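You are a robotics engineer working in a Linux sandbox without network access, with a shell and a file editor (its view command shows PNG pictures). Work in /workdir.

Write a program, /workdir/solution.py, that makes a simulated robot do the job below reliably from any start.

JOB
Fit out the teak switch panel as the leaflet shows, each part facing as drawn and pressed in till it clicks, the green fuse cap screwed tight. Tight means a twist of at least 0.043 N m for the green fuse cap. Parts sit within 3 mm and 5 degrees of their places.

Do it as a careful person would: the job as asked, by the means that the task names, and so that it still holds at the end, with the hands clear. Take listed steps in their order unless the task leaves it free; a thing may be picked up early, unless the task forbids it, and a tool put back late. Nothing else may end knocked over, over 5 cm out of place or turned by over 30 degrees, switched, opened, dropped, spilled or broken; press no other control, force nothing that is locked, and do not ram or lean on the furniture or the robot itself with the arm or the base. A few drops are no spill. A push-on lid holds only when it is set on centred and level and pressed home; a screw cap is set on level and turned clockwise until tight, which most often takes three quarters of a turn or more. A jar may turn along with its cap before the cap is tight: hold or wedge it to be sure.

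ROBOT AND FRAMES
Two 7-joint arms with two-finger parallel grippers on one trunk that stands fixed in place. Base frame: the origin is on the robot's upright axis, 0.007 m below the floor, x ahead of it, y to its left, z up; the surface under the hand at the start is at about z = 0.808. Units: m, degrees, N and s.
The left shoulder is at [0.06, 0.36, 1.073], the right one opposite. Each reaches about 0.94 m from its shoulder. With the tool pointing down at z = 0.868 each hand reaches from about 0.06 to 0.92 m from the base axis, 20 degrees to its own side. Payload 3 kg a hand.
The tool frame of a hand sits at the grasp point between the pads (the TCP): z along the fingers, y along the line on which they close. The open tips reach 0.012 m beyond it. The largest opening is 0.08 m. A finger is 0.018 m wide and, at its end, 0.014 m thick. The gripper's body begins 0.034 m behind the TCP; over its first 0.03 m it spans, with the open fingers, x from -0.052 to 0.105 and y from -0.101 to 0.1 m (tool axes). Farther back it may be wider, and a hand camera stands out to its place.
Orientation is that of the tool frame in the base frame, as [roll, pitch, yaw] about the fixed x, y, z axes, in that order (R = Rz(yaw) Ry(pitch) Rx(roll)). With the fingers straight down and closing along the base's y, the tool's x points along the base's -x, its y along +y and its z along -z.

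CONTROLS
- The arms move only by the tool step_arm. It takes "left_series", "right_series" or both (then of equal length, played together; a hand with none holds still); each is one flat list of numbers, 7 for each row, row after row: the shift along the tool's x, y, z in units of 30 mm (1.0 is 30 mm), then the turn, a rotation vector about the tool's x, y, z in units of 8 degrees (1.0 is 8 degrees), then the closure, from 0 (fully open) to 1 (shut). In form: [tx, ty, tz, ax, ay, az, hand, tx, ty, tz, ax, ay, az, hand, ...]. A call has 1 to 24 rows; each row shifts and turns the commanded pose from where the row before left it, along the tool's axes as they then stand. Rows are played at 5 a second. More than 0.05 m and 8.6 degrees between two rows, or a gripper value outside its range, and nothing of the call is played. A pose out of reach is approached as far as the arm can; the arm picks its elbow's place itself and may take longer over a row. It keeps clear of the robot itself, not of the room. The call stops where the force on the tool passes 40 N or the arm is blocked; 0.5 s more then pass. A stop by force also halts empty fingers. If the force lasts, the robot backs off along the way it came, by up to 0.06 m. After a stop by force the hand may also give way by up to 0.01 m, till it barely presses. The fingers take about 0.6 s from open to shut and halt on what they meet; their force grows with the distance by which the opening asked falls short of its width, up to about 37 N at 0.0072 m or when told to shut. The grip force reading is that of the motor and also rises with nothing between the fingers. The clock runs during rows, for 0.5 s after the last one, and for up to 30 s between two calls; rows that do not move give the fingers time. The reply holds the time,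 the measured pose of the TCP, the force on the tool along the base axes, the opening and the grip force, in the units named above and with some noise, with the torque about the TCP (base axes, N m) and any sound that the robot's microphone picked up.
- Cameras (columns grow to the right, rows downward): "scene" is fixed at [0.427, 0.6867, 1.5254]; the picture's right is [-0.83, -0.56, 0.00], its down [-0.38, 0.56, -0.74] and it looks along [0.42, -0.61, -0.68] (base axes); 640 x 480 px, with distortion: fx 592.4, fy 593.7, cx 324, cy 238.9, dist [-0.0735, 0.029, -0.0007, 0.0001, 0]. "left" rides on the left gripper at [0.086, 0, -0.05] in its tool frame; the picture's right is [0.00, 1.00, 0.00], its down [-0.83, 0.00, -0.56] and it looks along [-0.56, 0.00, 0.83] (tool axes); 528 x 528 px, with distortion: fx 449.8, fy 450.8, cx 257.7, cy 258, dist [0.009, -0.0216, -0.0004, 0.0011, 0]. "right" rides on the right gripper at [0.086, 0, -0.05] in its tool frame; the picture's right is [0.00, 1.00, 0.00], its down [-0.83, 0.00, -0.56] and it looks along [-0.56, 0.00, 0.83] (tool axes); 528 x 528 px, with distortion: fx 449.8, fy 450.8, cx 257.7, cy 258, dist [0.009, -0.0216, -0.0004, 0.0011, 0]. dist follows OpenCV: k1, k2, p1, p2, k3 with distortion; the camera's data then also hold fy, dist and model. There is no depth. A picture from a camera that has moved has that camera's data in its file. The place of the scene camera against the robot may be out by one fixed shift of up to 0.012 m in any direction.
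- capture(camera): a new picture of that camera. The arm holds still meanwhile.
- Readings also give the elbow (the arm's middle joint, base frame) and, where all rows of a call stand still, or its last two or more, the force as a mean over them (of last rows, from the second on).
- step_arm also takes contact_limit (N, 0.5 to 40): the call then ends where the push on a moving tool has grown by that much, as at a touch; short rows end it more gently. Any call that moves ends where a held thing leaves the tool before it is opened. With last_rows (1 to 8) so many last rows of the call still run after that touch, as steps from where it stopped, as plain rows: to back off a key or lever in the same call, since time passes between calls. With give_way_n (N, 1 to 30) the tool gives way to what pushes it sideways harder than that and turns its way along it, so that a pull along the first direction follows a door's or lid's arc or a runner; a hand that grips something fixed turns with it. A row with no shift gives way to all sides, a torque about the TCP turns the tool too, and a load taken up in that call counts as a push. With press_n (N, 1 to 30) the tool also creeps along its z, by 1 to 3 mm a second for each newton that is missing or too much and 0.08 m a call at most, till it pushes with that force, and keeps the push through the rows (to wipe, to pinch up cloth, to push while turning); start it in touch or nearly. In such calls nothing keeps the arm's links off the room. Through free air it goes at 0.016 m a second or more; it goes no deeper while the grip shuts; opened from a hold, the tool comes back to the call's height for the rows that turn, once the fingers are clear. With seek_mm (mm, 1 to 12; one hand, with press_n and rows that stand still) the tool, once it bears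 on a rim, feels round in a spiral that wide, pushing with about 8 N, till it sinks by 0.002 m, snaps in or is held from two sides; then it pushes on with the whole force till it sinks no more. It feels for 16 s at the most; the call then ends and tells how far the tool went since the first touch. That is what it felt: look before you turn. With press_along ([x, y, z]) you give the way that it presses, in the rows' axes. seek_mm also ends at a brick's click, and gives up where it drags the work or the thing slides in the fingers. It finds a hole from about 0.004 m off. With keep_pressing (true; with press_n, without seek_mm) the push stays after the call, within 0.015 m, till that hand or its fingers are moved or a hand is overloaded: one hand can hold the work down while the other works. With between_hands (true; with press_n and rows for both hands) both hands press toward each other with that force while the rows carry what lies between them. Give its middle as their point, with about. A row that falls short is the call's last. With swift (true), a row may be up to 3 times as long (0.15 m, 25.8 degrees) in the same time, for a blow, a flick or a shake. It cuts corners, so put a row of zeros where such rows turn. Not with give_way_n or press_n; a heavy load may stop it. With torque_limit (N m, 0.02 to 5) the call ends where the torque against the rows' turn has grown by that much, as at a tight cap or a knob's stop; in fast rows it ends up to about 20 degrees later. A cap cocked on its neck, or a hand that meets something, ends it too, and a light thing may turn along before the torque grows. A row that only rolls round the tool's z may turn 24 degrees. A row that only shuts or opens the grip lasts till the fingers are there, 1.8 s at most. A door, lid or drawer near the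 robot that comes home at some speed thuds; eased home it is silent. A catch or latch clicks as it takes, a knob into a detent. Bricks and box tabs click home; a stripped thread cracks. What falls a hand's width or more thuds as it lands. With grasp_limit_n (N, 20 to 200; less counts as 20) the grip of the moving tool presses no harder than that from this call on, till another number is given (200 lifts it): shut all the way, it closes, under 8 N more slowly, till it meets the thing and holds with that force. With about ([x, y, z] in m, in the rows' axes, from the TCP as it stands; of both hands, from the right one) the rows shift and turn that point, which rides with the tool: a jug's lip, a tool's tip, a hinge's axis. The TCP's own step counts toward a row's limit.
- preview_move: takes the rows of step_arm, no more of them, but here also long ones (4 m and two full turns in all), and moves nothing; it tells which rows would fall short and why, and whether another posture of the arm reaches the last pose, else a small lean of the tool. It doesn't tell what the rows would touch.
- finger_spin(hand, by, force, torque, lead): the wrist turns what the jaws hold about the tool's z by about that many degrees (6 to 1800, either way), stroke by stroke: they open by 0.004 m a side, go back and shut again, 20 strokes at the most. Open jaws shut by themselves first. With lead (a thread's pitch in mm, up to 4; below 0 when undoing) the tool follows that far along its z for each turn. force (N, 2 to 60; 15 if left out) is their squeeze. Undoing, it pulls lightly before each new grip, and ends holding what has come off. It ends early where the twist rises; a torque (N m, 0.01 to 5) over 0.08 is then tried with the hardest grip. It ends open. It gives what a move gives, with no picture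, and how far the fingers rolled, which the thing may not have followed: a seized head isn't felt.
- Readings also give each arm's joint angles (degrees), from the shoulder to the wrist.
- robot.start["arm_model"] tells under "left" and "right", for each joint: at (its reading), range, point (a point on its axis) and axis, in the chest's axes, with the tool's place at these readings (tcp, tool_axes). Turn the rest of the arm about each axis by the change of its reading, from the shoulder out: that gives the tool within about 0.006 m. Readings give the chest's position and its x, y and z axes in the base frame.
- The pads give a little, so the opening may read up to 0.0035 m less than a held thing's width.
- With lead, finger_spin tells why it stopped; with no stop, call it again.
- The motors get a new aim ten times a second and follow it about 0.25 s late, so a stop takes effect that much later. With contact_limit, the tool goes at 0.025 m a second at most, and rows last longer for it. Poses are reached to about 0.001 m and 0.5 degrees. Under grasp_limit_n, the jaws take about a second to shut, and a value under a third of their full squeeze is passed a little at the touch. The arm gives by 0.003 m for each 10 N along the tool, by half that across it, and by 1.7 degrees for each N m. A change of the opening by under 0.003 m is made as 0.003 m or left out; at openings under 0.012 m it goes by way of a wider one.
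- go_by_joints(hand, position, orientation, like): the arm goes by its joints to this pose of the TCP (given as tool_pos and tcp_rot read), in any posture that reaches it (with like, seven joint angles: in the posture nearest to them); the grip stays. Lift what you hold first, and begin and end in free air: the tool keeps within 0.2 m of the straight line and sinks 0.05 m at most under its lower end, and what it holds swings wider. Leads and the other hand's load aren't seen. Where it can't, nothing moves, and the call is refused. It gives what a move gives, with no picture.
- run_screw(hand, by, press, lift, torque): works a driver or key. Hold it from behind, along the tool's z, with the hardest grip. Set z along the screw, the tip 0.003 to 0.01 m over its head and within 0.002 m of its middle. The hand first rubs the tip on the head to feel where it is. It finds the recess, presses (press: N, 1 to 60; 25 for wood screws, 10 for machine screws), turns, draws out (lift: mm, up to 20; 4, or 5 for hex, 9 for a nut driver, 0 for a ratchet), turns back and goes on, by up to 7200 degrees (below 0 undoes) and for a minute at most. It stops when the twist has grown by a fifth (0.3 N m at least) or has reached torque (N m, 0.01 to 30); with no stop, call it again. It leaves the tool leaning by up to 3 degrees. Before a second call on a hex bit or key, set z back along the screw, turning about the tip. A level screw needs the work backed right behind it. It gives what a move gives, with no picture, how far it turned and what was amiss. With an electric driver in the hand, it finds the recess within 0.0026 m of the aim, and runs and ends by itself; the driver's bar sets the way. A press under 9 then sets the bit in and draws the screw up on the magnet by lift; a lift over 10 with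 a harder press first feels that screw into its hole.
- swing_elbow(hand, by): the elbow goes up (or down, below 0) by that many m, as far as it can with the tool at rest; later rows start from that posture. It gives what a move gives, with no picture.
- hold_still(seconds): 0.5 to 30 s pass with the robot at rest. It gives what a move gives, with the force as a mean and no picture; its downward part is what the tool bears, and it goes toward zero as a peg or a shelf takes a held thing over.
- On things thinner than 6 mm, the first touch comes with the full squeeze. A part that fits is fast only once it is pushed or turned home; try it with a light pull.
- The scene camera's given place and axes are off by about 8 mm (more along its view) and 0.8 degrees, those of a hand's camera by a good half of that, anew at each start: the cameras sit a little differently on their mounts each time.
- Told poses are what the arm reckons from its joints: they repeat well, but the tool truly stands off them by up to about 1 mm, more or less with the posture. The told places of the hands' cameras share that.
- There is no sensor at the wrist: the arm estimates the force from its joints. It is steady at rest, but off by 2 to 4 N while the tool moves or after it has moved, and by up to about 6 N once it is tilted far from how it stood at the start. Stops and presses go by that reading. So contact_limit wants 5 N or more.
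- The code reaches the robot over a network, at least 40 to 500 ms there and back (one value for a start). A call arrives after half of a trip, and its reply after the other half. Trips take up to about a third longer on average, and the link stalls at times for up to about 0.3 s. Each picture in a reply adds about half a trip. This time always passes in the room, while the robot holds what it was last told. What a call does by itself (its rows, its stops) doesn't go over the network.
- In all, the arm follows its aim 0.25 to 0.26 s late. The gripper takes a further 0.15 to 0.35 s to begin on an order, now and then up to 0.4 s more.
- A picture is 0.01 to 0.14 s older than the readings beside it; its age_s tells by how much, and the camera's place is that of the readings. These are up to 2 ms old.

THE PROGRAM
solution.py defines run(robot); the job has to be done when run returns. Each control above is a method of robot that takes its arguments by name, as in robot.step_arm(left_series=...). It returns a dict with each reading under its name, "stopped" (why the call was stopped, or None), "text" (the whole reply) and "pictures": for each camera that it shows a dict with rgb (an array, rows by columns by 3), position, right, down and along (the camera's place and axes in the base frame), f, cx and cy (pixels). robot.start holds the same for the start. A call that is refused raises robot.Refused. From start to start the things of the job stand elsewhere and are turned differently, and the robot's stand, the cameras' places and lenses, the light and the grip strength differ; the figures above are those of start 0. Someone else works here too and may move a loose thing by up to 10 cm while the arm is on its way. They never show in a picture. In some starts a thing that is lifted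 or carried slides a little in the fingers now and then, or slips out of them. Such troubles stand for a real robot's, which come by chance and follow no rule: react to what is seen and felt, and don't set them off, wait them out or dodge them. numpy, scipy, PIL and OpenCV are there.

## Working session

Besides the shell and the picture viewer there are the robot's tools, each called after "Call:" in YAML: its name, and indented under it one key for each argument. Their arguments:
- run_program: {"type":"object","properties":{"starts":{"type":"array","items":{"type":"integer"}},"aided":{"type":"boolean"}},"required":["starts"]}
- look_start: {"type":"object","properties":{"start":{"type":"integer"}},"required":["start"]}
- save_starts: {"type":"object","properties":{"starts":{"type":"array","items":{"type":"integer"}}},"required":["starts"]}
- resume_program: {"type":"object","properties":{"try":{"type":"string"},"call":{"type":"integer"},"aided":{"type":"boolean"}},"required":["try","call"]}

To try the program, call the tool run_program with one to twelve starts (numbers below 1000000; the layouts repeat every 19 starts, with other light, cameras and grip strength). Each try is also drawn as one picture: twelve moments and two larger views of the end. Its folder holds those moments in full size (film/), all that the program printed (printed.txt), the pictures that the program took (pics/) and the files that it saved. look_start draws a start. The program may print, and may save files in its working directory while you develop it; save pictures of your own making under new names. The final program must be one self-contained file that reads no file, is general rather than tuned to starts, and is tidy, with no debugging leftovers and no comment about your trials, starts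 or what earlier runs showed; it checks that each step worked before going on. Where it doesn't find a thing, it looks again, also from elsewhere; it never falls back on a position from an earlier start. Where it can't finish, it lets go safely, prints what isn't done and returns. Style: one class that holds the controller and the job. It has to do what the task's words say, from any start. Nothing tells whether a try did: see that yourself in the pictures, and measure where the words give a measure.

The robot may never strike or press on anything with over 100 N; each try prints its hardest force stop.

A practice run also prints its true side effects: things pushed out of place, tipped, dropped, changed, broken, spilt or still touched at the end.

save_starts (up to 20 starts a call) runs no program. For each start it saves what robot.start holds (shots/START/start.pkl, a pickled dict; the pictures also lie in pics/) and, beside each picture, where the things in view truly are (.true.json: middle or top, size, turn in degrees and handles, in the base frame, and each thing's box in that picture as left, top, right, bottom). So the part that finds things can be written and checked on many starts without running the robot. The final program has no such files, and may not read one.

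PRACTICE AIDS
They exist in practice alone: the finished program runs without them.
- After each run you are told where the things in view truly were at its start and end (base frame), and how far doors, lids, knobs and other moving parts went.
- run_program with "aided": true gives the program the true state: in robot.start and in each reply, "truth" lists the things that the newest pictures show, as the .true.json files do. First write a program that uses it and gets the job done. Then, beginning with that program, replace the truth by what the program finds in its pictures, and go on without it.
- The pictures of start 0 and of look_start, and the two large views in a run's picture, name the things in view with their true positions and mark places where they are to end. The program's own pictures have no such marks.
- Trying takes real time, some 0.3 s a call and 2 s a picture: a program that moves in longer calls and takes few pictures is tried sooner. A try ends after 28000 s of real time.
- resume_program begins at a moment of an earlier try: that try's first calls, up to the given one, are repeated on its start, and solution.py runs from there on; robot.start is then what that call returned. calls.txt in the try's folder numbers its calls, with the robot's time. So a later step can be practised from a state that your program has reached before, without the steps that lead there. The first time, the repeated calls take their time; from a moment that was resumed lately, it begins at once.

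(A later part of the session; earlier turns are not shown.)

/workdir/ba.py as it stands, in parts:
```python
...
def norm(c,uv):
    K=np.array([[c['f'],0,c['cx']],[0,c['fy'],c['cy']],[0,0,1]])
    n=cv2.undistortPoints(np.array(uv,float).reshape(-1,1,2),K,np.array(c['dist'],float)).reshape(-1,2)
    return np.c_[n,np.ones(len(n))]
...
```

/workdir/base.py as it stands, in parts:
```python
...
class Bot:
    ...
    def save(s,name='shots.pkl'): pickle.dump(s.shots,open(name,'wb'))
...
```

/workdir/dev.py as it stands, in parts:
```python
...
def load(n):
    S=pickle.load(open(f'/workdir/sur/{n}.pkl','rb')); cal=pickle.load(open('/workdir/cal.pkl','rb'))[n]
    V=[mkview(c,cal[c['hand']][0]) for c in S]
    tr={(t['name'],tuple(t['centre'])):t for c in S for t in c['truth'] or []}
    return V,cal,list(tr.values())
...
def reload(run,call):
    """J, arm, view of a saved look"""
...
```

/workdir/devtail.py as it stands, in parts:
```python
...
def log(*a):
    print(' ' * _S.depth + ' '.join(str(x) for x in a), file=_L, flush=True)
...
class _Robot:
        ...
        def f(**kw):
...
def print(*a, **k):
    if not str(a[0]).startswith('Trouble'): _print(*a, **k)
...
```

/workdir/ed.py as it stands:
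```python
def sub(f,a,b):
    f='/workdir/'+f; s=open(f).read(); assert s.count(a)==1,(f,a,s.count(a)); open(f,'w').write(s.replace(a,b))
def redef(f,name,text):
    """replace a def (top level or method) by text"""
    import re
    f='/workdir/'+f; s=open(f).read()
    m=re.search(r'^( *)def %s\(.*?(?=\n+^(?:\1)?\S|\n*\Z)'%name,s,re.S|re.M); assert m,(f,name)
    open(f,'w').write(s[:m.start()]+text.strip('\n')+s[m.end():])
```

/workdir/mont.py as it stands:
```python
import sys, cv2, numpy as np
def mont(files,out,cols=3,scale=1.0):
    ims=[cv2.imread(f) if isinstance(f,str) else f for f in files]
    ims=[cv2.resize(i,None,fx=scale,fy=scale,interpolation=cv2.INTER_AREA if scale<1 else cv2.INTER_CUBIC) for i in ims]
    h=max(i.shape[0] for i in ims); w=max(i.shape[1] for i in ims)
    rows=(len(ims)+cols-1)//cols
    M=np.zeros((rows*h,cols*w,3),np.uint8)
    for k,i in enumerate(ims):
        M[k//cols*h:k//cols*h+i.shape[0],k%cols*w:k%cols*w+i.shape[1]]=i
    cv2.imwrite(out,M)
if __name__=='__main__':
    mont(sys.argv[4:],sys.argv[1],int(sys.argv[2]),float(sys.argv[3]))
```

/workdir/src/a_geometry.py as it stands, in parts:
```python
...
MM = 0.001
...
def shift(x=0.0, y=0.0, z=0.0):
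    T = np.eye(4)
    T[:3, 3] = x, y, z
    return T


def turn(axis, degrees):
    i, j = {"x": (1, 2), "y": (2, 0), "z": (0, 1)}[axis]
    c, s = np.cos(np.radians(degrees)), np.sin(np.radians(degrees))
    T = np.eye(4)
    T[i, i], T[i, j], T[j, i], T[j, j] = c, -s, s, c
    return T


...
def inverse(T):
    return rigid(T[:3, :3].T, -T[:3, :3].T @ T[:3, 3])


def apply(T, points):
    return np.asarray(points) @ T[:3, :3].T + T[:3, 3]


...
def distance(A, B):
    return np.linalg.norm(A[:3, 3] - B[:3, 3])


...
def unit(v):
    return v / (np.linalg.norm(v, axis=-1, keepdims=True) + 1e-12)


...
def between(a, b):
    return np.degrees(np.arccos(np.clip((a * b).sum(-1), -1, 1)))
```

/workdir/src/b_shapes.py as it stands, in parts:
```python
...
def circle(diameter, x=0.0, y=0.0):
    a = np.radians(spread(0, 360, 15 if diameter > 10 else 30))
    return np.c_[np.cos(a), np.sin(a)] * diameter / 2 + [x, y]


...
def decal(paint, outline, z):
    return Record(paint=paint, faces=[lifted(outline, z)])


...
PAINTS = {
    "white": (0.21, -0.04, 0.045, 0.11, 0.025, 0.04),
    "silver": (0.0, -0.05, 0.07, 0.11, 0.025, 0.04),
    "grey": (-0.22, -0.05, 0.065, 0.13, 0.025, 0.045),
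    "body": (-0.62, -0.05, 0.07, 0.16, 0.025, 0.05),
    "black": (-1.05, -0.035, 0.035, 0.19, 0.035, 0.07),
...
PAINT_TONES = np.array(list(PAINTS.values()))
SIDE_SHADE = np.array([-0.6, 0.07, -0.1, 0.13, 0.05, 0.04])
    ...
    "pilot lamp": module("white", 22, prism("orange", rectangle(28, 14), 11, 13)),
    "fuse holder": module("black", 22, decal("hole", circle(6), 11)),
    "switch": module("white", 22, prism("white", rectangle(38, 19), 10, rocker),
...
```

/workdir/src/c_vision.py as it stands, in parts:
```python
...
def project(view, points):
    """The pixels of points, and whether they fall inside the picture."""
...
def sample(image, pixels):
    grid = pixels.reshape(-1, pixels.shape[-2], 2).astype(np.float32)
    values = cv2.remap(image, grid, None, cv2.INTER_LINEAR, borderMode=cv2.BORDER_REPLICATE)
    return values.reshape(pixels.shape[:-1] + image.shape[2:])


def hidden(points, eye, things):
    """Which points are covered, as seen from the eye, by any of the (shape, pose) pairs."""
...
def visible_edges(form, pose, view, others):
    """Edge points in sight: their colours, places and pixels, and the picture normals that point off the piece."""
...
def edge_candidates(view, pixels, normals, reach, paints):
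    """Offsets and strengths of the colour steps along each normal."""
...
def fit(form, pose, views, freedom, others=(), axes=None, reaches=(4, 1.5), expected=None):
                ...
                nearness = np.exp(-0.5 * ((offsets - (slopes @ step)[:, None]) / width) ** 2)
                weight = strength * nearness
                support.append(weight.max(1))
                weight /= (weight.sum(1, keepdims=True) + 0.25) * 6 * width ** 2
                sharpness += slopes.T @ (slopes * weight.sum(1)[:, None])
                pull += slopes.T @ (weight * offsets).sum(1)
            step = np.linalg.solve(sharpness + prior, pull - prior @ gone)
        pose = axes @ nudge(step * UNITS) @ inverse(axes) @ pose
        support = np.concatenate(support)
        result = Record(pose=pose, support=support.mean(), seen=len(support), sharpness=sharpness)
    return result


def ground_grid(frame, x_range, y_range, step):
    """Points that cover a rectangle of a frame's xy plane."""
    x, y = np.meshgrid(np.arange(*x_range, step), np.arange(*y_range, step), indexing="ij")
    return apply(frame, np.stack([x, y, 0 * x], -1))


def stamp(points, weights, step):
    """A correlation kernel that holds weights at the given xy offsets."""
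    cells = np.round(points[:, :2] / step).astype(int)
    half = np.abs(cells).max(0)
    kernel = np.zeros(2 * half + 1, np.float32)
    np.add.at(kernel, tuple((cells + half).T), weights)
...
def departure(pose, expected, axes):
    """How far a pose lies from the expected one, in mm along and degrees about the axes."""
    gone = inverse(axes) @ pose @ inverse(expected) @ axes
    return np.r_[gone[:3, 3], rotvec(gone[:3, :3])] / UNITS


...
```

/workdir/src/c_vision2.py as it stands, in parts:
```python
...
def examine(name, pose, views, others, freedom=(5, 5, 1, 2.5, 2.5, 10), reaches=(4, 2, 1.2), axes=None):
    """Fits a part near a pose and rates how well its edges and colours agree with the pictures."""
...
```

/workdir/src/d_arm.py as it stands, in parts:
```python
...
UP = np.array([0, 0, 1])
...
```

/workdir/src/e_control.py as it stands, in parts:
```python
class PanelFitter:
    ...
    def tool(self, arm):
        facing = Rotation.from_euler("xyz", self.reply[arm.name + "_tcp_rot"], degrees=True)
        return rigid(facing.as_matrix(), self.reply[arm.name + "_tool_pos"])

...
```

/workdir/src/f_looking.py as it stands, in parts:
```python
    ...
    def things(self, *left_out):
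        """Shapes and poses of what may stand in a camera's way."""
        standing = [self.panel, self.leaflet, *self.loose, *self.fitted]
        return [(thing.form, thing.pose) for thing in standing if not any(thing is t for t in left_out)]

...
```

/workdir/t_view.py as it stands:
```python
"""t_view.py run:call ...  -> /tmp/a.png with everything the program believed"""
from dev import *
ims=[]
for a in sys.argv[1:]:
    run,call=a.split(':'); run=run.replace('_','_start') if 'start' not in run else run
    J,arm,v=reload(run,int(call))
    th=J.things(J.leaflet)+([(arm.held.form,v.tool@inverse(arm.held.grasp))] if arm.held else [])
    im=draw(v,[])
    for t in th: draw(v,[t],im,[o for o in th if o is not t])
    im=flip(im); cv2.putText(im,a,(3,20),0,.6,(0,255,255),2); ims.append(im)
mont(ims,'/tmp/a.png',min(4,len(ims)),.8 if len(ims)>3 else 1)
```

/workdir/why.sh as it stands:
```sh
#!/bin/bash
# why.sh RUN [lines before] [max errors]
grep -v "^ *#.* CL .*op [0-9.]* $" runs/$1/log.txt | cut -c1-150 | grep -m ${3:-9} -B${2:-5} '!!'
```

```bash
cd /workdir && grep -c "hold #\|SLID" runs/022*/log.txt | tr '\n' ' '; grep "ERR\|SLID\|MISS" runs/022*/log.txt | sed 's/runs.022_start//; s/.log.txt: */ /; s/  */ /g' | cut -c1-130
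```

```text
runs/022_start10/log.txt:51 runs/022_start2/log.txt:56 runs/022_start4/log.txt:61 runs/022_start5/log.txt:1 runs/022_start6/log.txt:58 runs/022_start9/log.txt:41 10 review #450 blank [-2.7 -0.9 -0.3 0.2 -0.1 -0.3] sup 0.72 col 0.93 ERR [-1.2 -1.4 -2. ] tilt -1
10 hold #455 [-0.3 0.1 -1. 0.2 2.7 -0.2] sup 0.69 op 44.3 ERR [-1.3 -0.2 -1.6] tilt -3
10 hold #469 [-0.1 0.1 -0.2 -0.1 0. 0.1] sup 0.79 op 44.3 ERR [-0.6 -2.3 -0.1] tilt 0
10 hold #704 [-0.1 0. -0.1 -0.2 -0. 0.2] sup 0.76 op 44.0 ERR [-0.5 -0.7 -1.2] tilt 3
10 MISS
10 SLID #884 [-1.8 0.1 0.2 0.2 7.2 0.1] sup 0.75 op 25.1 
2 SLID #635 [-0.9 0.1 6. -0. -0.1 0. ] sup 0.64 op 44.3 
2 SLID #671 [ 0.8 -0.1 -1.1 0.3 -5.5 -0.4] sup 0.83 op 44.3 ERR [ 1.4 -1.2 3.1] tilt 6
2 hold #675 [-0.2 0.1 -0.2 0.1 -0. -0.1] sup 0.55 op 44.3 ERR [ 0.6 -2.1 -0.5] tilt -5
2 MISS
2 hold #689 [-0.5 0. 0.5 -0.3 1.4 -0.2] sup 0.72 op 44.3 ERR [ 0.9 -2.1 -1.5] tilt -4
2 SLID #978 [-1.1 0.1 1.2 -0.1 6.2 0.3] sup 0.66 op 58.9 
2 review #1113 fuse cap [ 0.6 0.2 -0.4 0.1 0.4 -3.8] sup 0.59 col 0.77 ERR [0.5 0.3 0.3] tilt 4
2 SLID #1118 [-13.6 -0.2 4.3 0.1 26.6 0.3] sup 0.79 op 16.5 ERR [ 5.7 1.6 -5.5] tilt -24
2 hold #1124 [ 0. 0.1 0. -0. -0. -0. ] sup 0.72 op 16.5 ERR [ 1.6 2.6 -7.6] tilt -24
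4 SLID #148 [-2.2 0. 1.3 1.1 -1.1 -0.6] sup 0.68 op 45.0 ERR [ 2.1 -3.4 0.9] tilt 1
4 SLID #151 [-15.9 0. -9.5 0.1 -29.2 -0.1] sup 0.73 op 45.0 ERR [ -6.2 -29.9 -13. ] tilt 15
4 SLID #156 [-0.1 0.3 5. 0.2 -0. -0.5] sup 0.21 op 45.0 ERR [22. 7.8 9. ] tilt 7
4 SLID #222 [-2.5 0.1 0.8 -0.2 8.8 0. ] sup 0.86 op 44.3 ERR [ 0.6 -0.5 -1.3] tilt -10
4 hold #226 [-0. 0. -0. -0. 0. -0.] sup 0.82 op 44.3 ERR [ 0.3 1.5 -0.4] tilt -10
4 MISS
4 hold #239 [ 0. -0. 0. -0. 0. -0.] sup 0.81 op 44.3 ERR [0.1 1.8 0.1] tilt -10
4 MISS
4 hold #254 [ 1.1 -0.1 -0.7 -0. -0.2 -0.1] sup 0.82 op 44.3 ERR [1. 0.7 1.1] tilt -8
4 MISS
4 SLID #579 [ 2.6 -0.5 -1.8 -0.1 -0. 0.2] sup 0.71 op 44.3 ERR [ 0.1 -0.9 2.2] tilt -1
4 MISS
4 SLID #721 [ 3.5 0. 2.3 -1.4 -0.7 1.5] sup 0.54 op 35.3 
4 hold #957 [-1.7 0. 0.1 0. 1.8 -0.4] sup 0.78 op 16.6 ERR [ 2.3 -0.8 0.7] tilt 1
4 hold #960 [-0. -0. -0. 0. 0. -0.] sup 0.62 op 16.6 ERR [ 2.3 -1.8 0.6] tilt 1
6 SLID #191 [ 2.6 0.4 2.2 2.1 -0. -1.1] sup 0.73 op 32.2 
6 hold #644 [ 0.6 -1.5 -0.9 -0.2 0. -0.2] sup 0.50 op 45.1 ERR [ 3.3 -0.6 0.5] tilt 0
6 SLID #648 [-0.4 0.8 0.4 -0.5 -7.6 -0.3] sup 0.55 op 45.1 ERR [-2.3 -2.8 -0.2] tilt -5
6 MISS
6 SLID #1009 [-2.9 0.2 0.3 0. 4.9 0. ] sup 0.70 op 24.8 
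6 SLID #1061 [ -2.4 0.3 2.6 -0.1 -11.3 -0. ] sup 0.84 op 16.1 ERR [3.4 2.1 3.4] tilt 10
6 hold #1065 [ 0.1 -0.1 0.1 0. 0. 0. ] sup 0.70 op 16.1 ERR [-0.6 -2.1 -5.3] tilt -10
6 SLID #1147 [-2.4 0.2 1. 0. -0. 0.1] sup 0.77 op 16.4 ERR [ 0.3 -2.4 -0.1] tilt -2
9 hold #240 [-0.1 0.4 -0.2 -0.2 0. 0.1] sup 0.58 op 45.1 ERR [ 1.6 -0.8 1.6] tilt 0
9 hold #656 [-0.9 -0.4 -0.3 -2.1 -1. 1.8] sup 0.41 op 38.5 ERR [ 0.2 2.3 -0.4] tilt -3
9 hold #659 [-0. 0. -0. -0.2 0. 0.1] sup 0.46 op 38.5 ERR [ 2.2 0.5 -0.3] tilt -2
9 review #667 switch [ 1.6 -2.5 0.1 -1.2 1.3 -2.6] sup 0.43 col 0.62 ERR [ 3.4 -3.5 0.9] tilt -1
9 SLID #672 [-3.3 0.3 3.2 0.5 -3.9 0.2] sup 0.61 op 44.4 ERR [-0.9 -0. 0.6] tilt 3
9 hold #676 [-0.1 0. -0.2 -0. 0. 0.1] sup 0.46 op 44.4 ERR [ 2.1 -0.7 -0.1] tilt -5
9 MISS
9 hold #690 [-0.5 0.1 -0.3 1.1 2.5 0. ] sup 0.59 op 44.0 ERR [ 2.1 -1.3 -0.3] tilt -6
```

```bash
cd /workdir && cat > t_ov.py <<'E'
"""t_ov.py RUN layout:call ... -> /tmp/a.png, crops of the saved overlays (hold: top part only)"""
import sys,glob,cv2; from mont import mont
ims=[]
for a in sys.argv[2:]:
    n,c=a.split(':'); f=sorted(glob.glob(f'/workdir/runs/{sys.argv[1]}_start{n}/o{int(c):04d}_*.jpg'))[0]
    im=cv2.imread(f); im=im[:400,146:666].copy() if 'hold' in f else cv2.resize(im,(520,520),interpolation=cv2.INTER_AREA)
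    cv2.putText(im,a,(3,20),0,.6,(0,255,255),2); ims.append(im)
mont(ims,'/tmp/a.png',min(4,len(ims)),.9)
E
python t_ov.py 022 2:671 2:1118 4:148 4:222 6:648 6:1061 9:676 10:704
```

```text
(no output)
```

View /tmp/a.png

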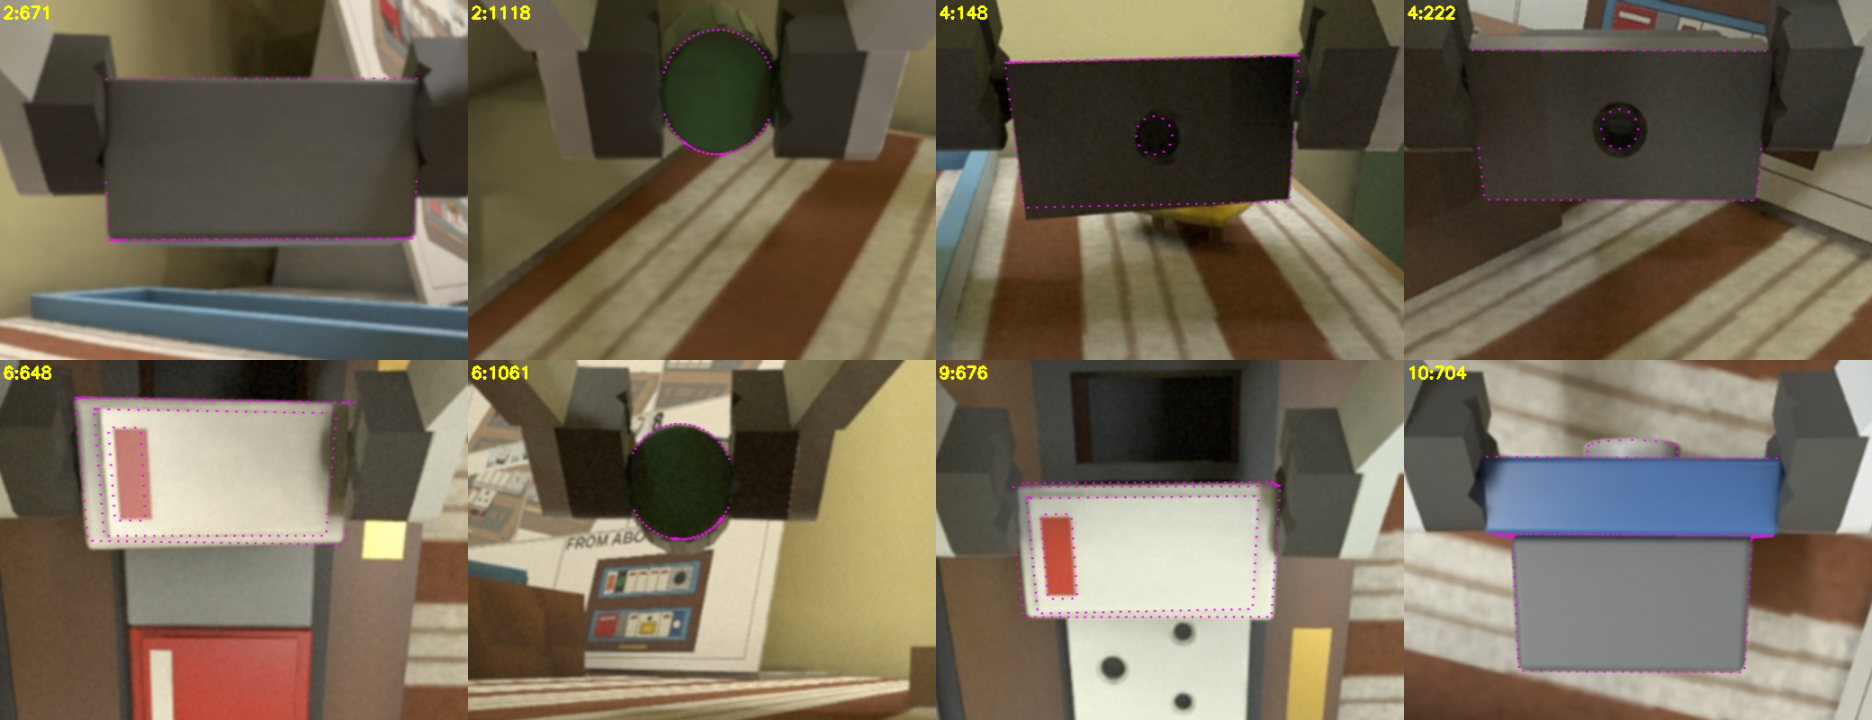

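```bash
cd /workdir && cat > t_tone.py <<'E'
from dev import *
import re
def terr(p,truth):
    T=[t for t in truth or [] if p.name.split()[-1] in t['name']]
    if not T: return 99,99
    c=apply(p.pose,p.form.middle); t=min(T,key=lambda t:np.linalg.norm(c-t['centre']))
    return np.linalg.norm(c-t['centre'])/MM, between(p.pose[:3,2],UP)-t.get('tilt',0)
def go(a):
    run,kind,call=a
    J,arm,v=reload(run,call); truth=pickle.load(open(f'runs/{run}/v{call:04d}.pkl','rb'))['truth']; out=[]
    C=[(arm.held.name,v.tool@inverse(arm.held.grasp),[])] if kind!='review' else [(p.name,p.pose,J.things(p)) for p in J.loose if distance(p.pose,v.pose)<.2 and p.name!='block']
    for name,pose,others in C:
        p=examine(name,pose,[v],others,(2,2,1,.5,.5,1),(3,1.5,.7)); e,t=terr(p,truth)
        if e>2.5 or abs(t)>2.5 or p.support<.35: continue
        form,pose=p.form,p.pose
        pts,nor=apply(pose,form.dot),form.dot_normal@pose[:3,:3].T; eye=v.pose[:3,3]; sl=(unit(eye-pts)*nor).sum(1)
        px,ins=project(v,pts); idx=np.flatnonzero(ins&(sl>.15)); idx=idx[~hidden(pts[idx],eye,[(form,pose),*v.fingers,*others])]
        if not len(idx): continue
        t=sample(v.tones,px[idx]); key=np.c_[form.dot_paint[idx],(nor[idx]*2).round()]
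        for k in np.unique(key,axis=0):
            g=(key==k).all(1)
            if g.sum()>5: out.append([k[0],nor[idx][g,2].mean(),sl[idx][g].mean(),v.close,kind!='review',*np.median(t[g],0),int(run.split('start')[1]),call])
    return out
if __name__=='__main__':
    A=[(f.split('/')[1],k,int(c)) for f in glob.glob('runs/022*/log.txt') for k,c in re.findall(r'^ *(review|hold|SLID) #(\d+)',open(f).read(),re.M)]
    from multiprocessing import Pool
    cv2.setNumThreads(1); D=np.array(sum(Pool(2).map(go,A),[])); np.save('tones.npy',D)
    for i,n in enumerate(PAINTS):
        for lab,m in (('up',D[:,1]>.8),('side',D[:,1]<.3)):
            for l2,m2 in (('face',D[:,2]>.55),('graz',D[:,2]<=.55)):
                d=D[(D[:,0]==i)&m&m2]
                if len(d)>6:
                    r=d[:,5:8]-(PAINT_TONES[i,:3]+(1-d[:,1:2].clip(0))*SIDE_SHADE[:3])
                    print('%-7s%-5s%s %3d'%(n,lab,l2,len(d)),*['%5.2f %5.2f %5.2f |'%tuple(np.percentile(r[:,k],[4,50,96])) for k in range(3)])
E
time python t_tone.py
```

```text
white  up   face 150 -0.83 -0.23  0.06 | -0.01  0.02  0.05 | -0.27 -0.04  0.05 |
white  up   graz  70 -0.88 -0.47  0.05 |  0.00  0.04  0.06 | -0.28 -0.11  0.02 |
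white  side face 157 -0.76 -0.31  0.25 | -0.04  0.00  0.06 | -0.22 -0.04  0.06 |
white  side graz  96 -0.98 -0.01  0.33 | -0.05 -0.01  0.06 | -0.16  0.00  0.08 |
silver up   face  20 -0.89 -0.37  0.11 | -0.01  0.00  0.04 | -0.18 -0.03  0.03 |
silver side graz  21 -0.18  0.13  0.34 | -0.04 -0.02  0.01 | -0.03  0.02  0.07 |
grey   up   face  16 -0.30 -0.07  0.12 | -0.03 -0.02  0.01 | -0.03  0.03  0.07 |
grey   up   graz   9 -0.77 -0.39  0.07 | -0.00  0.02  0.03 | -0.10 -0.05  0.03 |
grey   side face  23 -0.60 -0.18  0.24 | -0.06 -0.03  0.03 | -0.14  0.04  0.14 |
grey   side graz  18 -0.67 -0.06  0.37 | -0.07 -0.01  0.07 | -0.10  0.06  0.12 |
body   up   face  89 -0.79 -0.17  0.20 | -0.02  0.00  0.03 | -0.18 -0.00  0.06 |
body   up   graz  51 -0.85 -0.21  0.14 | -0.00  0.02  0.08 | -0.29 -0.05  0.01 |
body   side face  88 -0.70 -0.22  0.15 | -0.05 -0.01  0.07 | -0.20 -0.02  0.09 |
body   side graz 154 -0.51 -0.06  0.31 | -0.04 -0.00  0.10 | -0.17 -0.01  0.08 |
black  up   face  12 -0.82 -0.07  0.30 | -0.02  0.01  0.07 | -0.25 -0.00  0.09 |
black  up   graz   9 -0.56 -0.05  0.23 |  0.01  0.04  0.07 | -0.25 -0.18 -0.05 |
black  side face  17 -0.88 -0.37  0.01 | -0.01  0.04  0.10 | -0.30 -0.14  0.03 |
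hole   up   face  32 -0.81 -0.01  0.70 | -0.06 -0.01  0.03 | -0.27 -0.03  0.12 |
hole   up   graz  14  0.37  0.57  1.41 | -0.04 -0.01  0.01 | -0.08 -0.04  0.09 |
hole   side face  15 -1.50 -1.18 -0.61 | -0.13  0.00  0.13 | -0.26  0.08  0.21 |
red    up   face  71 -0.84 -0.39  0.12 | -0.20  0.10  0.43 | -0.20 -0.01  0.14 |
red    up   graz  19 -0.75 -0.49 -0.15 | -0.47 -0.15  0.10 | -0.34 -0.22  0.04 |
red    side face  77 -0.85 -0.34  0.12 | -0.14  0.13  0.48 | -0.33 -0.11  0.06 |
red    side graz  22 -0.78 -0.04  0.59 | -0.73 -0.03  0.32 | -0.31 -0.03  0.13 |
orange up   face  13 -0.78 -0.37 -0.11 | -0.10  0.05  0.11 | -0.80 -0.44  0.39 |
orange side face  17 -0.86 -0.36  0.11 | -0.15  0.08  0.17 | -0.99 -0.38  0.36 |
green  up   face  25 -0.93 -0.48  0.14 | -0.24 -0.13  0.07 | -0.27 -0.18  0.11 |
green  up   graz  14 -0.22 -0.04  0.28 | -0.17  0.14  0.30 | -0.21 -0.06  0.06 |
green  side face  13 -0.78 -0.26  0.04 | -0.01  0.13  0.22 | -0.18 -0.01  0.09 |
green  side graz  13 -0.39  0.31  0.73 |  0.02  0.35  0.55 | -0.10  0.13  0.55 |
sky    up   face  25 -0.64 -0.36  0.17 | -0.04 -0.01  0.09 | -0.15 -0.06  0.00 |
sky    up   graz   7 -0.52 -0.13  0.11 |  0.00  0.05  0.12 | -0.13 -0.06 -0.03 |
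sky    side face  17 -0.72 -0.02  0.41 | -0.04 -0.00  0.10 | -0.19 -0.01  0.11 |
sky    side graz  50 -0.30  0.09  0.36 | -0.03  0.22  0.31 | -0.20 -0.10  0.04 |
blue   up   face  20 -0.58 -0.22  0.12 | -0.11  0.01  0.18 | -0.14 -0.03  0.07 |
blue   up   graz   7 -0.81 -0.44 -0.09 |  0.00  0.20  0.24 | -0.40 -0.17  0.02 |
blue   side face  23 -0.72 -0.30  0.02 | -0.15  0.06  0.17 | -0.21 -0.03  0.12 |
blue   side graz  14 -0.53 -0.18  0.22 | -0.10  0.15  0.37 | -0.33 -0.05  0.10 |
real	0m21.243s
user	0m39.629s
sys	0m1.054s
```

```bash
cd /workdir && python - <<'E'
from ed import *
sub('src/c_vision.py','''        support = np.concatenate(support)
        result = Record(pose=pose, support=support.mean(), seen=len(support), sharpness=sharpness)
    return result
''','''        support = np.concatenate(support)
        result = Record(pose=pose, support=support.mean(), seen=len(support), sharpness=sharpness)
    return result


def traced(form, pose, view):
    """How much of a shape's edge is in sight, and how much of that is found; edges that coincide count once."""
    paints, _, pixels, normals = visible_edges(form, pose, view, ())
    if len(pixels) == 0:
        return 0, 0
    offsets, strength = edge_candidates(view, pixels, normals, 4, paints)
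    apart = pixels[:, None] - pixels
    alike = np.exp(-(apart * normals).sum(-1) ** 2 / 6 - (apart ** 2).sum(-1) / 100)
    share = 1 / alike.sum(1)
    return share.sum(), share @ (strength * np.exp(-offsets ** 2 / 5)).max(1)
''')
sub('src/b_shapes.py','decal("hole", circle(6), 11))','decal("hole", circle(7.8), 11))')
E
cat > t_hold2.py <<'E'
"""cache in-hand candidates, always from the grasp as planned at the pick"""
from t_tone import *
def go(a):
    run,first,call=a
    grasp=reload(run,first)[1].held.grasp
    J,arm,view=reload(run,call); truth=pickle.load(open(f'runs/{run}/v{call:04d}.pkl','rb'))['truth']; part=arm.held
    expected=view.tool@inverse(grasp); C=[]
    def add(k,p): C.append([k,p.support,p.colour,p.sight,*traced(p.form,p.pose,view),*departure(p.pose,expected,view.tool),*terr(p,truth)])
    add(0,examine(part.name, expected, [view], (), (1, 0.4, 0.15, 0.2, 0.15, 0.3), (1.5, 0.7), view.tool @ turn("y", -55)))
    for k,xs,zs,ps,fr in ((1,(-3,0,3),(-3,0,3,6),[0],(3,.7,3,1,.3,1)),(2,(-3,0,3),(-3,0,3,6),[-16,-8,0,8,16],(3,.7,3,1,4,1))):
        for x,z,p in itertools.product(xs,zs,ps):
            add(k,examine(part.name,view.tool@shift(x*MM,0,z*MM)@turn('y',p)@inverse(grasp),[view],(),fr,(3,1.5,.7),view.tool))
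    return (run.split('start')[1],call,part.name,first==call,np.array(C))
if __name__=='__main__':
    A=[]
    for f in glob.glob('runs/022*/log.txt'):
        for k,c in re.findall(r'^ *(pick|hold|SLID) #(\d+)',open(f).read(),re.M):
            if k=='pick': first=None
            else: first=first or int(c); A.append((f.split('/')[1],first,int(c)))
    from multiprocessing import Pool
    cv2.setNumThreads(1); pickle.dump(Pool(2).map(go,A),open('holds.pkl','wb'))
E
time python t_hold2.py; cat > t_x.py <<'E'
import pickle,numpy as np,itertools
np.set_printoptions(precision=1,suppress=True,linewidth=170)
H=pickle.load(open('holds.pkl','rb'))
def choose(C,c,wc,a,b,d,name):
    k,sup,col,sight,L,Fd=C[:,:6].T; dep=C[:,6:12]
    ev=2*(Fd-c*L)/L[0]+wc*col
    m=ev-a*(k>0)-b*np.linalg.norm(dep[:,:3],axis=1)**.5-d*(k>1)*(1+abs(dep[:,4])**.5)
    return m.argmax()
R=[]
for P in itertools.product((.15,.3,.45),(.3,1),(0,.05,.1),(.02,.05,.1),(.01,.03,.06,.1)):
    E=np.array([C[choose(C,*P,n),12:] for r,c,n,f,C in H])
    R.append(((E[:,0]>2.8).sum()+(abs(E[:,1])>2.5).sum()+(abs(E[:,1])>5).sum(),round(E[:,0].mean(),2),round(abs(E[:,1]).mean(),2),P))
R.sort(); [print(*r) for r in R[:8]+R[100:101]]
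for r,c,n,f,C in H:
    i=choose(C,*R[0][3],n)
    if C[i,12]>2.8 or abs(C[i,13])>2.5: print(r,c,n,f,C[i,0],C[i,6:12],C[i,12:],'steady',C[0,12:], (C[i,1:3]*100).round())
E
python t_x.py
```

```text
74 7.51 7.18 (0.3, 0.3, 0.1, 0.1, 0.1)
75 7.5 7.19 (0.15, 0.3, 0.1, 0.1, 0.1)
75 7.51 7.16 (0.15, 1, 0, 0.1, 0.1)
75 7.51 7.16 (0.45, 0.3, 0.05, 0.1, 0.06)
75 7.51 7.16 (0.45, 0.3, 0.05, 0.1, 0.1)
75 7.51 7.17 (0.45, 0.3, 0.1, 0.1, 0.1)
75 7.51 7.17 (0.45, 1, 0.1, 0.1, 0.1)
75 7.51 7.18 (0.15, 0.3, 0.1, 0.05, 0.1)
79 7.53 7.21 (0.15, 0.3, 0.05, 0.05, 0.1)
4 148 fuse holder True 1.0 [-2.5 -0.1  1.4  0.9 -0.  -0.7] [ 4.1 -0.4] steady [ 2.8 -0.4] [63. 84.]
4 151 fuse holder False 1.0 [-0.3 -0.5  0.   1.1 -0.  -0.5] [  3.8 -13. ] steady [  3.2 -12.9] [45. -3.]
4 156 fuse holder False 0.0 [ 0.1  0.3  0.1 -0.  -0.  -0. ] [  5.5 -23.6] steady [  5.5 -23.6] [18. 64.]
4 222 fuse holder True 1.0 [ 1.8  0.5 -1.3 -0.2 -0.3 -0.1] [ 3.3 -1.2] steady [ 1.9 -1.4] [68. 90.]
4 226 fuse holder False 1.0 [ 1.7  0.5 -1.2 -0.3 -0.4 -0.1] [ 3.2 -0.7] steady [ 1.5 -0.9] [66. 70.]
4 239 fuse holder False 1.0 [ 1.7  0.5 -1.3 -0.3 -0.4 -0.1] [ 3.5 -1.1] steady [ 1.7 -1.3] [67. 70.]
4 254 fuse holder False 1.0 [ 1.8  0.4 -1.3 -0.   0.4  0.2] [3.9 0.5] steady [2.2 0.7] [65. 79.]
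4 888 socket guard True 0.0 [-0.   0.1  0.  -0.  -0.   0. ] [99. 99.] steady [99. 99.] [39. 55.]
4 892 socket guard False 0.0 [-0.1 -0.  -0.1 -0.1 -0.   0. ] [99. 99.] steady [99. 99.] [44. 75.]
4 924 knob True 0.0 [-0.  -0.1 -0.   0.  -0.   0. ] [99. 99.] steady [99. 99.] [54. 61.]
4 928 knob False 0.0 [-0.1 -0.1 -0.1  0.   0.   0. ] [99. 99.] steady [99. 99.] [51. 40.]
4 957 fuse cap True 1.0 [-1.9  0.2  0.5 -0.1 -0.   0.2] [2.9 2.5] steady [1.9 2.5] [72. 71.]
4 960 fuse cap False 1.0 [-2.   0.2  0.6 -0.  -0.1  0.1] [3.5 3.2] steady [2.1 3.1] [64. 56.]
6 648 switch False 0.0 [-0.4 -0.4 -0.5  0.1 -0.  -0.1] [  2.5 -11.8] steady [  2.5 -11.8] [40. -0.]
6 961 socket guard True 0.0 [-0.1  0.1 -0.1  0.   0.   0. ] [99. 99.] steady [99. 99.] [49. 42.]
6 964 socket guard False 0.0 [-0.   0.2 -0.1 -0.   0.   0. ] [99. 99.] steady [99. 99.] [54. 66.]
6 977 socket guard False 0.0 [-0.1  0.1 -0.1  0.   0.  -0. ] [99. 99.] steady [99. 99.] [53. 63.]
6 1009 knob True 0.0 [-0.3  0.2 -0.4 -0.  -0.  -0. ] [99. 99.] steady [99. 99.] [52. 52.]
6 1012 knob False 1.0 [-1.5  0.1  0.4 -0.4  0.  -0.3] [99. 99.] steady [99. 99.] [58. 58.]
10 704 bell push True 0.0 [-0.1  0.  -0.1 -0.2 -0.   0.2] [1.5 2.5] steady [1.5 2.5] [74. 77.]
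10 848 socket guard True 0.0 [ 0.3 -0.1  0.5  0.1  0.1 -0. ] [99. 99.] steady [99. 99.] [63. 72.]
10 854 socket guard False 0.0 [ 0.3 -0.2  0.5  0.   0.   0. ] [99. 99.] steady [99. 99.] [67. 71.]
10 884 knob True 1.0 [-1.3  0.   1.2 -0.1  0.  -0. ] [99. 99.] steady [99. 99.] [62. 65.]
10 888 knob False 0.0 [ 0.1  0.1  0.3  0.   0.  -0. ] [99. 99.] steady [99. 99.] [47. 56.]
2 1048 socket guard True 1.0 [-0.9 -0.2  0.   1.6  0.1 -0.7] [99. 99.] steady [99. 99.] [59. 75.]
2 1051 socket guard False 1.0 [-1.1 -0.3  0.4  1.3  0.  -0.7] [99. 99.] steady [99. 99.] [53. 62.]
2 1081 knob True 0.0 [-0.1 -0.2 -0.1 -0.   0.   0. ] [99. 99.] steady [99. 99.] [66. 55.]
2 1085 knob False 0.0 [-0.1 -0.2 -0.   0.  -0.   0. ] [99. 99.] steady [99. 99.] [50. 77.]
2 1118 fuse cap True 1.0 [-5.  -0.1 -0.2 -0.1  0.  -0.6] [1.5 3.1] steady [4.1 3.1] [53. 59.]
2 1124 fuse cap False 1.0 [-7.2  0.1  1.6 -0.1  0.1 -0.6] [3.3 2.5] steady [3.7 2.6] [58. 45.]
9 393 switch False 0.0 [ 0.   0.1  0.  -0.5  0.   0.3] [ 1.2 -2.6] steady [ 1.2 -2.6] [58. 66.]
9 690 switch False 1.0 [-3.9  0.2  3.   1.  -0.  -0.2] [ 2.5 -4.3] steady [ 5.2 -4.2] [53. 83.]
real	2m21.298s
user	4m34.913s
sys	0m1.992s
```

```bash
cd /workdir && for r in runs/022*/ runs/021*/; do grep -h "pick #\|hold #\|SLID" $r/log.txt | awk '/pick/{p=$0; f=1; next} f{f=0; match($0,/op [0-9.]+/); o=substr($0,RSTART,RLENGTH); if (p ~ / w 45/) {match(p,/tcp.*/); t=substr(p,RSTART); match(p,/w 45.[0-9]+ [0-9v]+ > [0-9v]+/); print o, substr(p,RSTART,RLENGTH), t}}'; done | sed 's/  */ /g' | sort -r | head -14; grep -B14 -m1 '!!' runs/022_start9/log.txt | cut -c1-140; grep "pick #6[0-9][0-9]" runs/022_start9/log.txt;  ./why.sh 022_start6 16 2 | tail -17 | cut -c1-110 | head -8; ./why.sh 022_start10 3; python t_view.py 022_9:667 022_9:705 022_10:589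 022_2:716 022_2:721 022_2:214
```

```text
op 45.1 w 45/61 29v > 55 tcp [-0. -5.7 13.8]
op 45.1 w 45/54 6v > 5 tcp [-0. -4.8 5.5]
op 45.1 w 45/54 54v > 30 tcp [0. 5.1 7.3]
op 45.1 w 45/54 45v > 40 tcp [ 0. -6. 7.2]
op 45.1 w 45/54 36 > 35 tcp [-0. -2.8 7.6]
op 45.1 w 45/54 35 > 50v tcp [-0. -6.7 6.5]
op 45.1 w 45/54 30 > 30 tcp [0. 5.6 8.1]
op 45.1 w 45/54 30 > 30 tcp [-0. -3.2 6.9]
op 45.1 w 45/54 30 > 30 tcp [-0. -3.2 6.9]
op 45.1 w 45/54 30 > 30 tcp [ 0. -5.6 8.1]
op 45.1 w 45/54 29v > 55 tcp [0. 4.9 8.9]
op 45.1 w 45/54 27v > 50 tcp [ 0. -8.9 3.8]
op 45.1 w 45/54 27 > 25 tcp [-0. -5.6 3.5]
op 45.1 w 45/54 24v > 60 tcp [ 0. -7. 5.5]
   insert #676 59
    #677  r CL [695.  -18.1 891.4] F [ 0.1 -1.5  0.2] op 44.4 
    steer #683 [695.1 -17.7 891.9] [0.41, 0.24, 0.29, 0.11, -0.04, 0.04]
    #684  r CL [697.  -20.2 887.1] F [ 1.5 -2.  -0.7] op 44.0 TOUCH13
   MISS
   hold #690 [-0.5  0.1 -0.3  1.1  2.5  0. ] sup 0.59 op 44.0 ERR [ 2.1 -1.3 -0.3] tilt -6
   sight panel [0.11, 0.08, 0.02, -0.31, -0.03, -0.05] sup 0.26 n 1935
   insert #690 56
    #691  r CL [695.  -16.8 892.4] F [ 0.1 -0.6  0.8] op 44.0 
    steer #697 [695.1 -17.1 891.9] [-0.66, 0.33, 0.19, 0.1, 0.01, -0.42]
    #698  r CL [694.7 -18.7 888.2] F [ 0.1 -1.2  0.1] op 44.0 TOUCH12
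    #700  r {'press_n': 8, 'seek_mm': 3} [696.1 -17.5 882.8] F [-0.2 -1.4 -1.2] op 44.0 the right tool went since the first touch: [0.001, 0
 press #702
  sight panel [-0.0, -0.0, 0.68, 0.28, -0.06, 0.0] sup 0.31 n 1086
  !! check_seated #705 the switch does not stand in its seat
  pick #611 right socket [  -0.2 -255.1   21.7] cost 0.1 w 45/54 1 > 0 final tcp [0.  0.  8.7]
  pick #647 right switch [  81.7 -166.2   10. ] cost 16.3 w 38/61 17v > 15v [  19.2 -275.6   11. ] tcp [ -0.  -16.1 -21. ]
  pick #662 right switch [  19.7 -275.6   11.6] cost 3.2 w 45/54 30v > 55 final tcp [ -0.  -11.8   9.5]
  seated #310 [ 0.3 -0.  14.8  0.5 -0.4  0.4] sup 0.66 col 0.92
  #312  r CL [787.  -42.9 880.8] F [ 1.2 -2.3  0.9] op 0.0 TOUCH17
  #314  r  [786.  -43.2 880.5] F [-1.4 -3.3  7. ] op 0.0 
  #315  r  [786.  -43.3 880.3] F [-4.5 -4.2 11.8] op 0.0 
  #316  r  [786.  -43.2 879.8] F [-8.  -5.  18.3] op 0.0 
  #317  r  [786.2 -43.3 879.8] F [-9.6 -5.6 21.6] op 0.0 
  #318  r  [786.2 -43.1 879.1] F [-11.5  -5.7  24. ] op 0.0 
  #319  r  [786.2 -43.  879.1] F [-12.8  -6.2  26.4] op 0.0 
  pick #585 right switch [ 106.8 -350.5   11.3] cost 10.7 w 45/64 34v > 50 final tcp [  0.  -13.5   7.7]
   #588 swing_elbow r [ 31.  49. -32.  95.  -2.  16.  49.] [ 19.  44. -19.  94. -28.  19.  66.] moved 1.0 
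   review #589 switch [ 0.5  0.5  0.1  0.2 -0.9 -0.1] sup 0.62 col 0.72 
  !! pick #592 the fingers missed the switch
```

View /tmp/a.png

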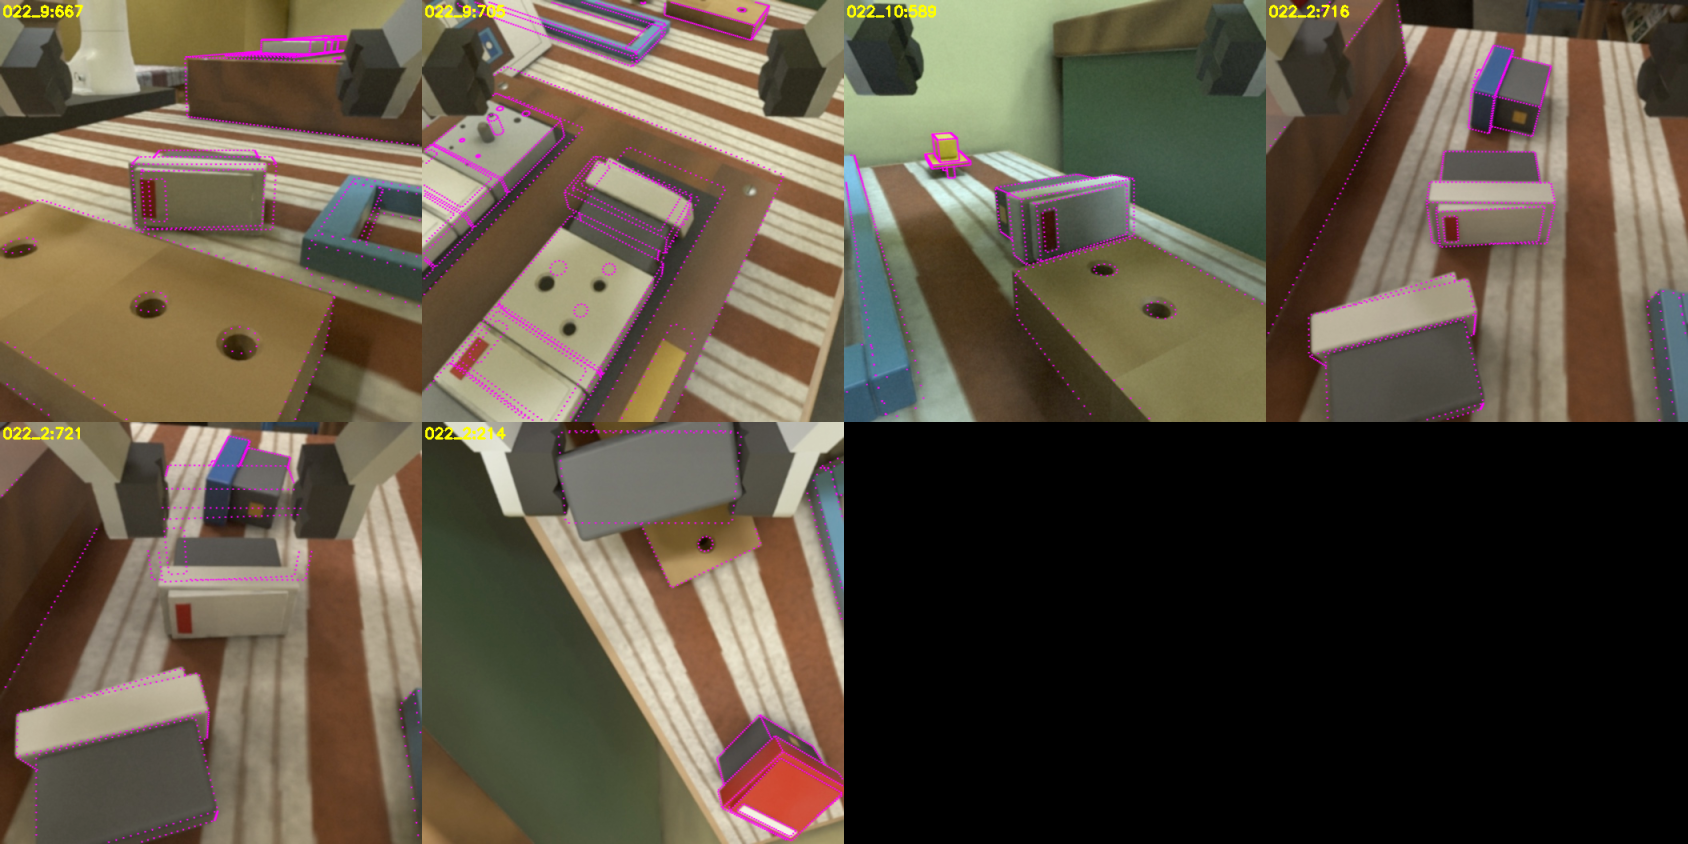

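```bash
cd /workdir && grep -A8 '!! press #328' runs/022_start6/log.txt | cut -c1-110; grep -B2 '!! press #328' runs/022_start6/log.txt | head -1; grep -B1 '!! pick #592' runs/022_start10/log.txt | head -1; grep -B2 -A3 '!! check_hold #721' runs/022_start2/log.txt | cut -c1-130;  grep -B8 '!! check_hold #651' runs/022_start6/log.txt | cut -c1-130; grep -B9 '!! check_hold #159' runs/022_start4/log.txt | cut -c1-130; grep -h "sight" runs/022*/log.txt | awk '{print $(NF-2)}' | sort | awk '{a[NR]=$1} END{for(i=1;i<=NR;i+=int(NR/14))printf a[i]" "}'
```

```text
 !! press #328 the switch did not click
  #338 swing_elbow r [ -40.   28.   44.  105.  -38.   27. -150.] [ -12.   21.   13.  107.  -11.   22. -167.] m
  #370 swing_elbow l [ 31.  44. -34.  69.  24.  73.  -2.] [ 25.  41. -24.  69.  17.  72.   1.] moved 1.0 
  #374 swing_elbow l [ 43.  26. -34.  98.  16.  54.  55.] [ 33.  24. -22.  98.   9.  54.  59.] moved 0.3 
 survey: missing {} main swi -32,-170,23 up1.0 r1.53; switch 45,12,51 up1.0 r1.76 #378 cpu 159
 press #378
  sight panel [0.0, 0.0, 0.14, 0.11, 0.11, -0.0] sup 0.54 n 911
  seated #383 [ 1.5 -0.3  5.   0.1  1.4  0.4] sup 0.58 col 0.91
  #385  r CL [791.2 -48.5 878.2] F [ 1.1 -0.1  0.1] op 0.0 TOUCH12
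  #326  r  [787.6 -43.1 878.1] F [-7.5 -3.7 14.6] op 0.0 
   #591  r CL [ 834.3 -339.   832.5] F [ 2.6 -3.4  1.2] op 64.0 
   review #716 switch [-0.8  0.4 -0.3 -0.3  0.1 -0.1] sup 0.64 col 0.83 
   #718  l CL [746.1 161.2 832.1] F [ 0.5 -0.1 -0.5] op 53.7 
   !! check_hold #721 the switch has left the fingers
  #722  r  [ 560.6 -599.6 1092.1] F [-1.7 -0.2 -2.4] op 0.0 stopped in row 1 (left hand): the held thing left the tool; the comman
  #741 swing_elbow l [ 41.  22. -30. 102.  12.  55.  64.] [ 41.  22. -30. 102.  12.  55.  64.] moved 0.2 
 survey: missing {} switch 22,194,11 up0.1 r2.06 #765 cpu 355
  #632  l  [703.1 -25.1 873.2] F [ 1.1  2.8 15.7] op 0.0 
  #633  l  [703.2 -25.3 871.1] F [-0.4  3.7 17.5] op 0.0 heard: snap
== seat 9 switch #634 cpu 234
  pick #634 right switch [  74.7 -189.9   10.7] cost 9.0 w 45/61 29v > 55 final tcp [-0.  -5.7 13.8]
   review #639 switch [ 0.1 -0.1  0.1  1.3  0.4  0.8] sup 0.66 col 0.89 
   #641  r CL [ 816.  -260.8  819.2] F [ 0.1 -1.3 -0.2] op 60.9 
   hold #644 [ 0.6 -1.5 -0.9 -0.2  0.  -0.2] sup 0.50 op 45.1 ERR [ 3.3 -0.6  0.5] tilt 0
   SLID #648 [-0.4  0.8  0.4 -0.5 -7.6 -0.3] sup 0.55 op 45.1 ERR [-2.3 -2.8 -0.2] tilt -5
   !! check_hold #651 the switch is not made out in the fingers
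  #136  l  [766.1  15.  870.2] F [-8.6  3.3 22.9] op 0.0 
  #137  l  [765.7  14.9 865.7] F [-7.4  1.3 18.6] op 0.0 heard: snap
== seat 1 fuse holder #138 cpu 52
  pick #138 right fuse holder [ 113.7 -334.1   11.4] cost 10.6 w 45/62 23v > 60 final tcp [ 0.  10.8 15.8]
   review #143 fuse holder [-0.2  0.1  0.5 -0.1 -0.2  0.3] sup 0.64 col 0.72 
   #145  r CL [ 782.1 -397.5  818.1] F [ 1.2 -1.3  2.9] op 60.1 
   SLID #148 [-2.2  0.   1.3  1.1 -1.1 -0.6] sup 0.68 op 45.0 ERR [ 2.1 -3.4  0.9] tilt 1
   SLID #151 [-15.9   0.   -9.5   0.1 -29.2  -0.1] sup 0.73 op 45.0 ERR [ -6.2 -29.9 -13. ] tilt 15
   SLID #156 [-0.1  0.3  5.   0.2 -0.  -0.5] sup 0.21 op 45.0 ERR [22.   7.8  9. ] tilt 7
   !! check_hold #159 the fuse holder is not made out in the fingers
0.09 0.25 0.51 0.53 0.54 0.55 0.57 0.59 0.61 0.63 0.67 0.71 0.80 is is 
```

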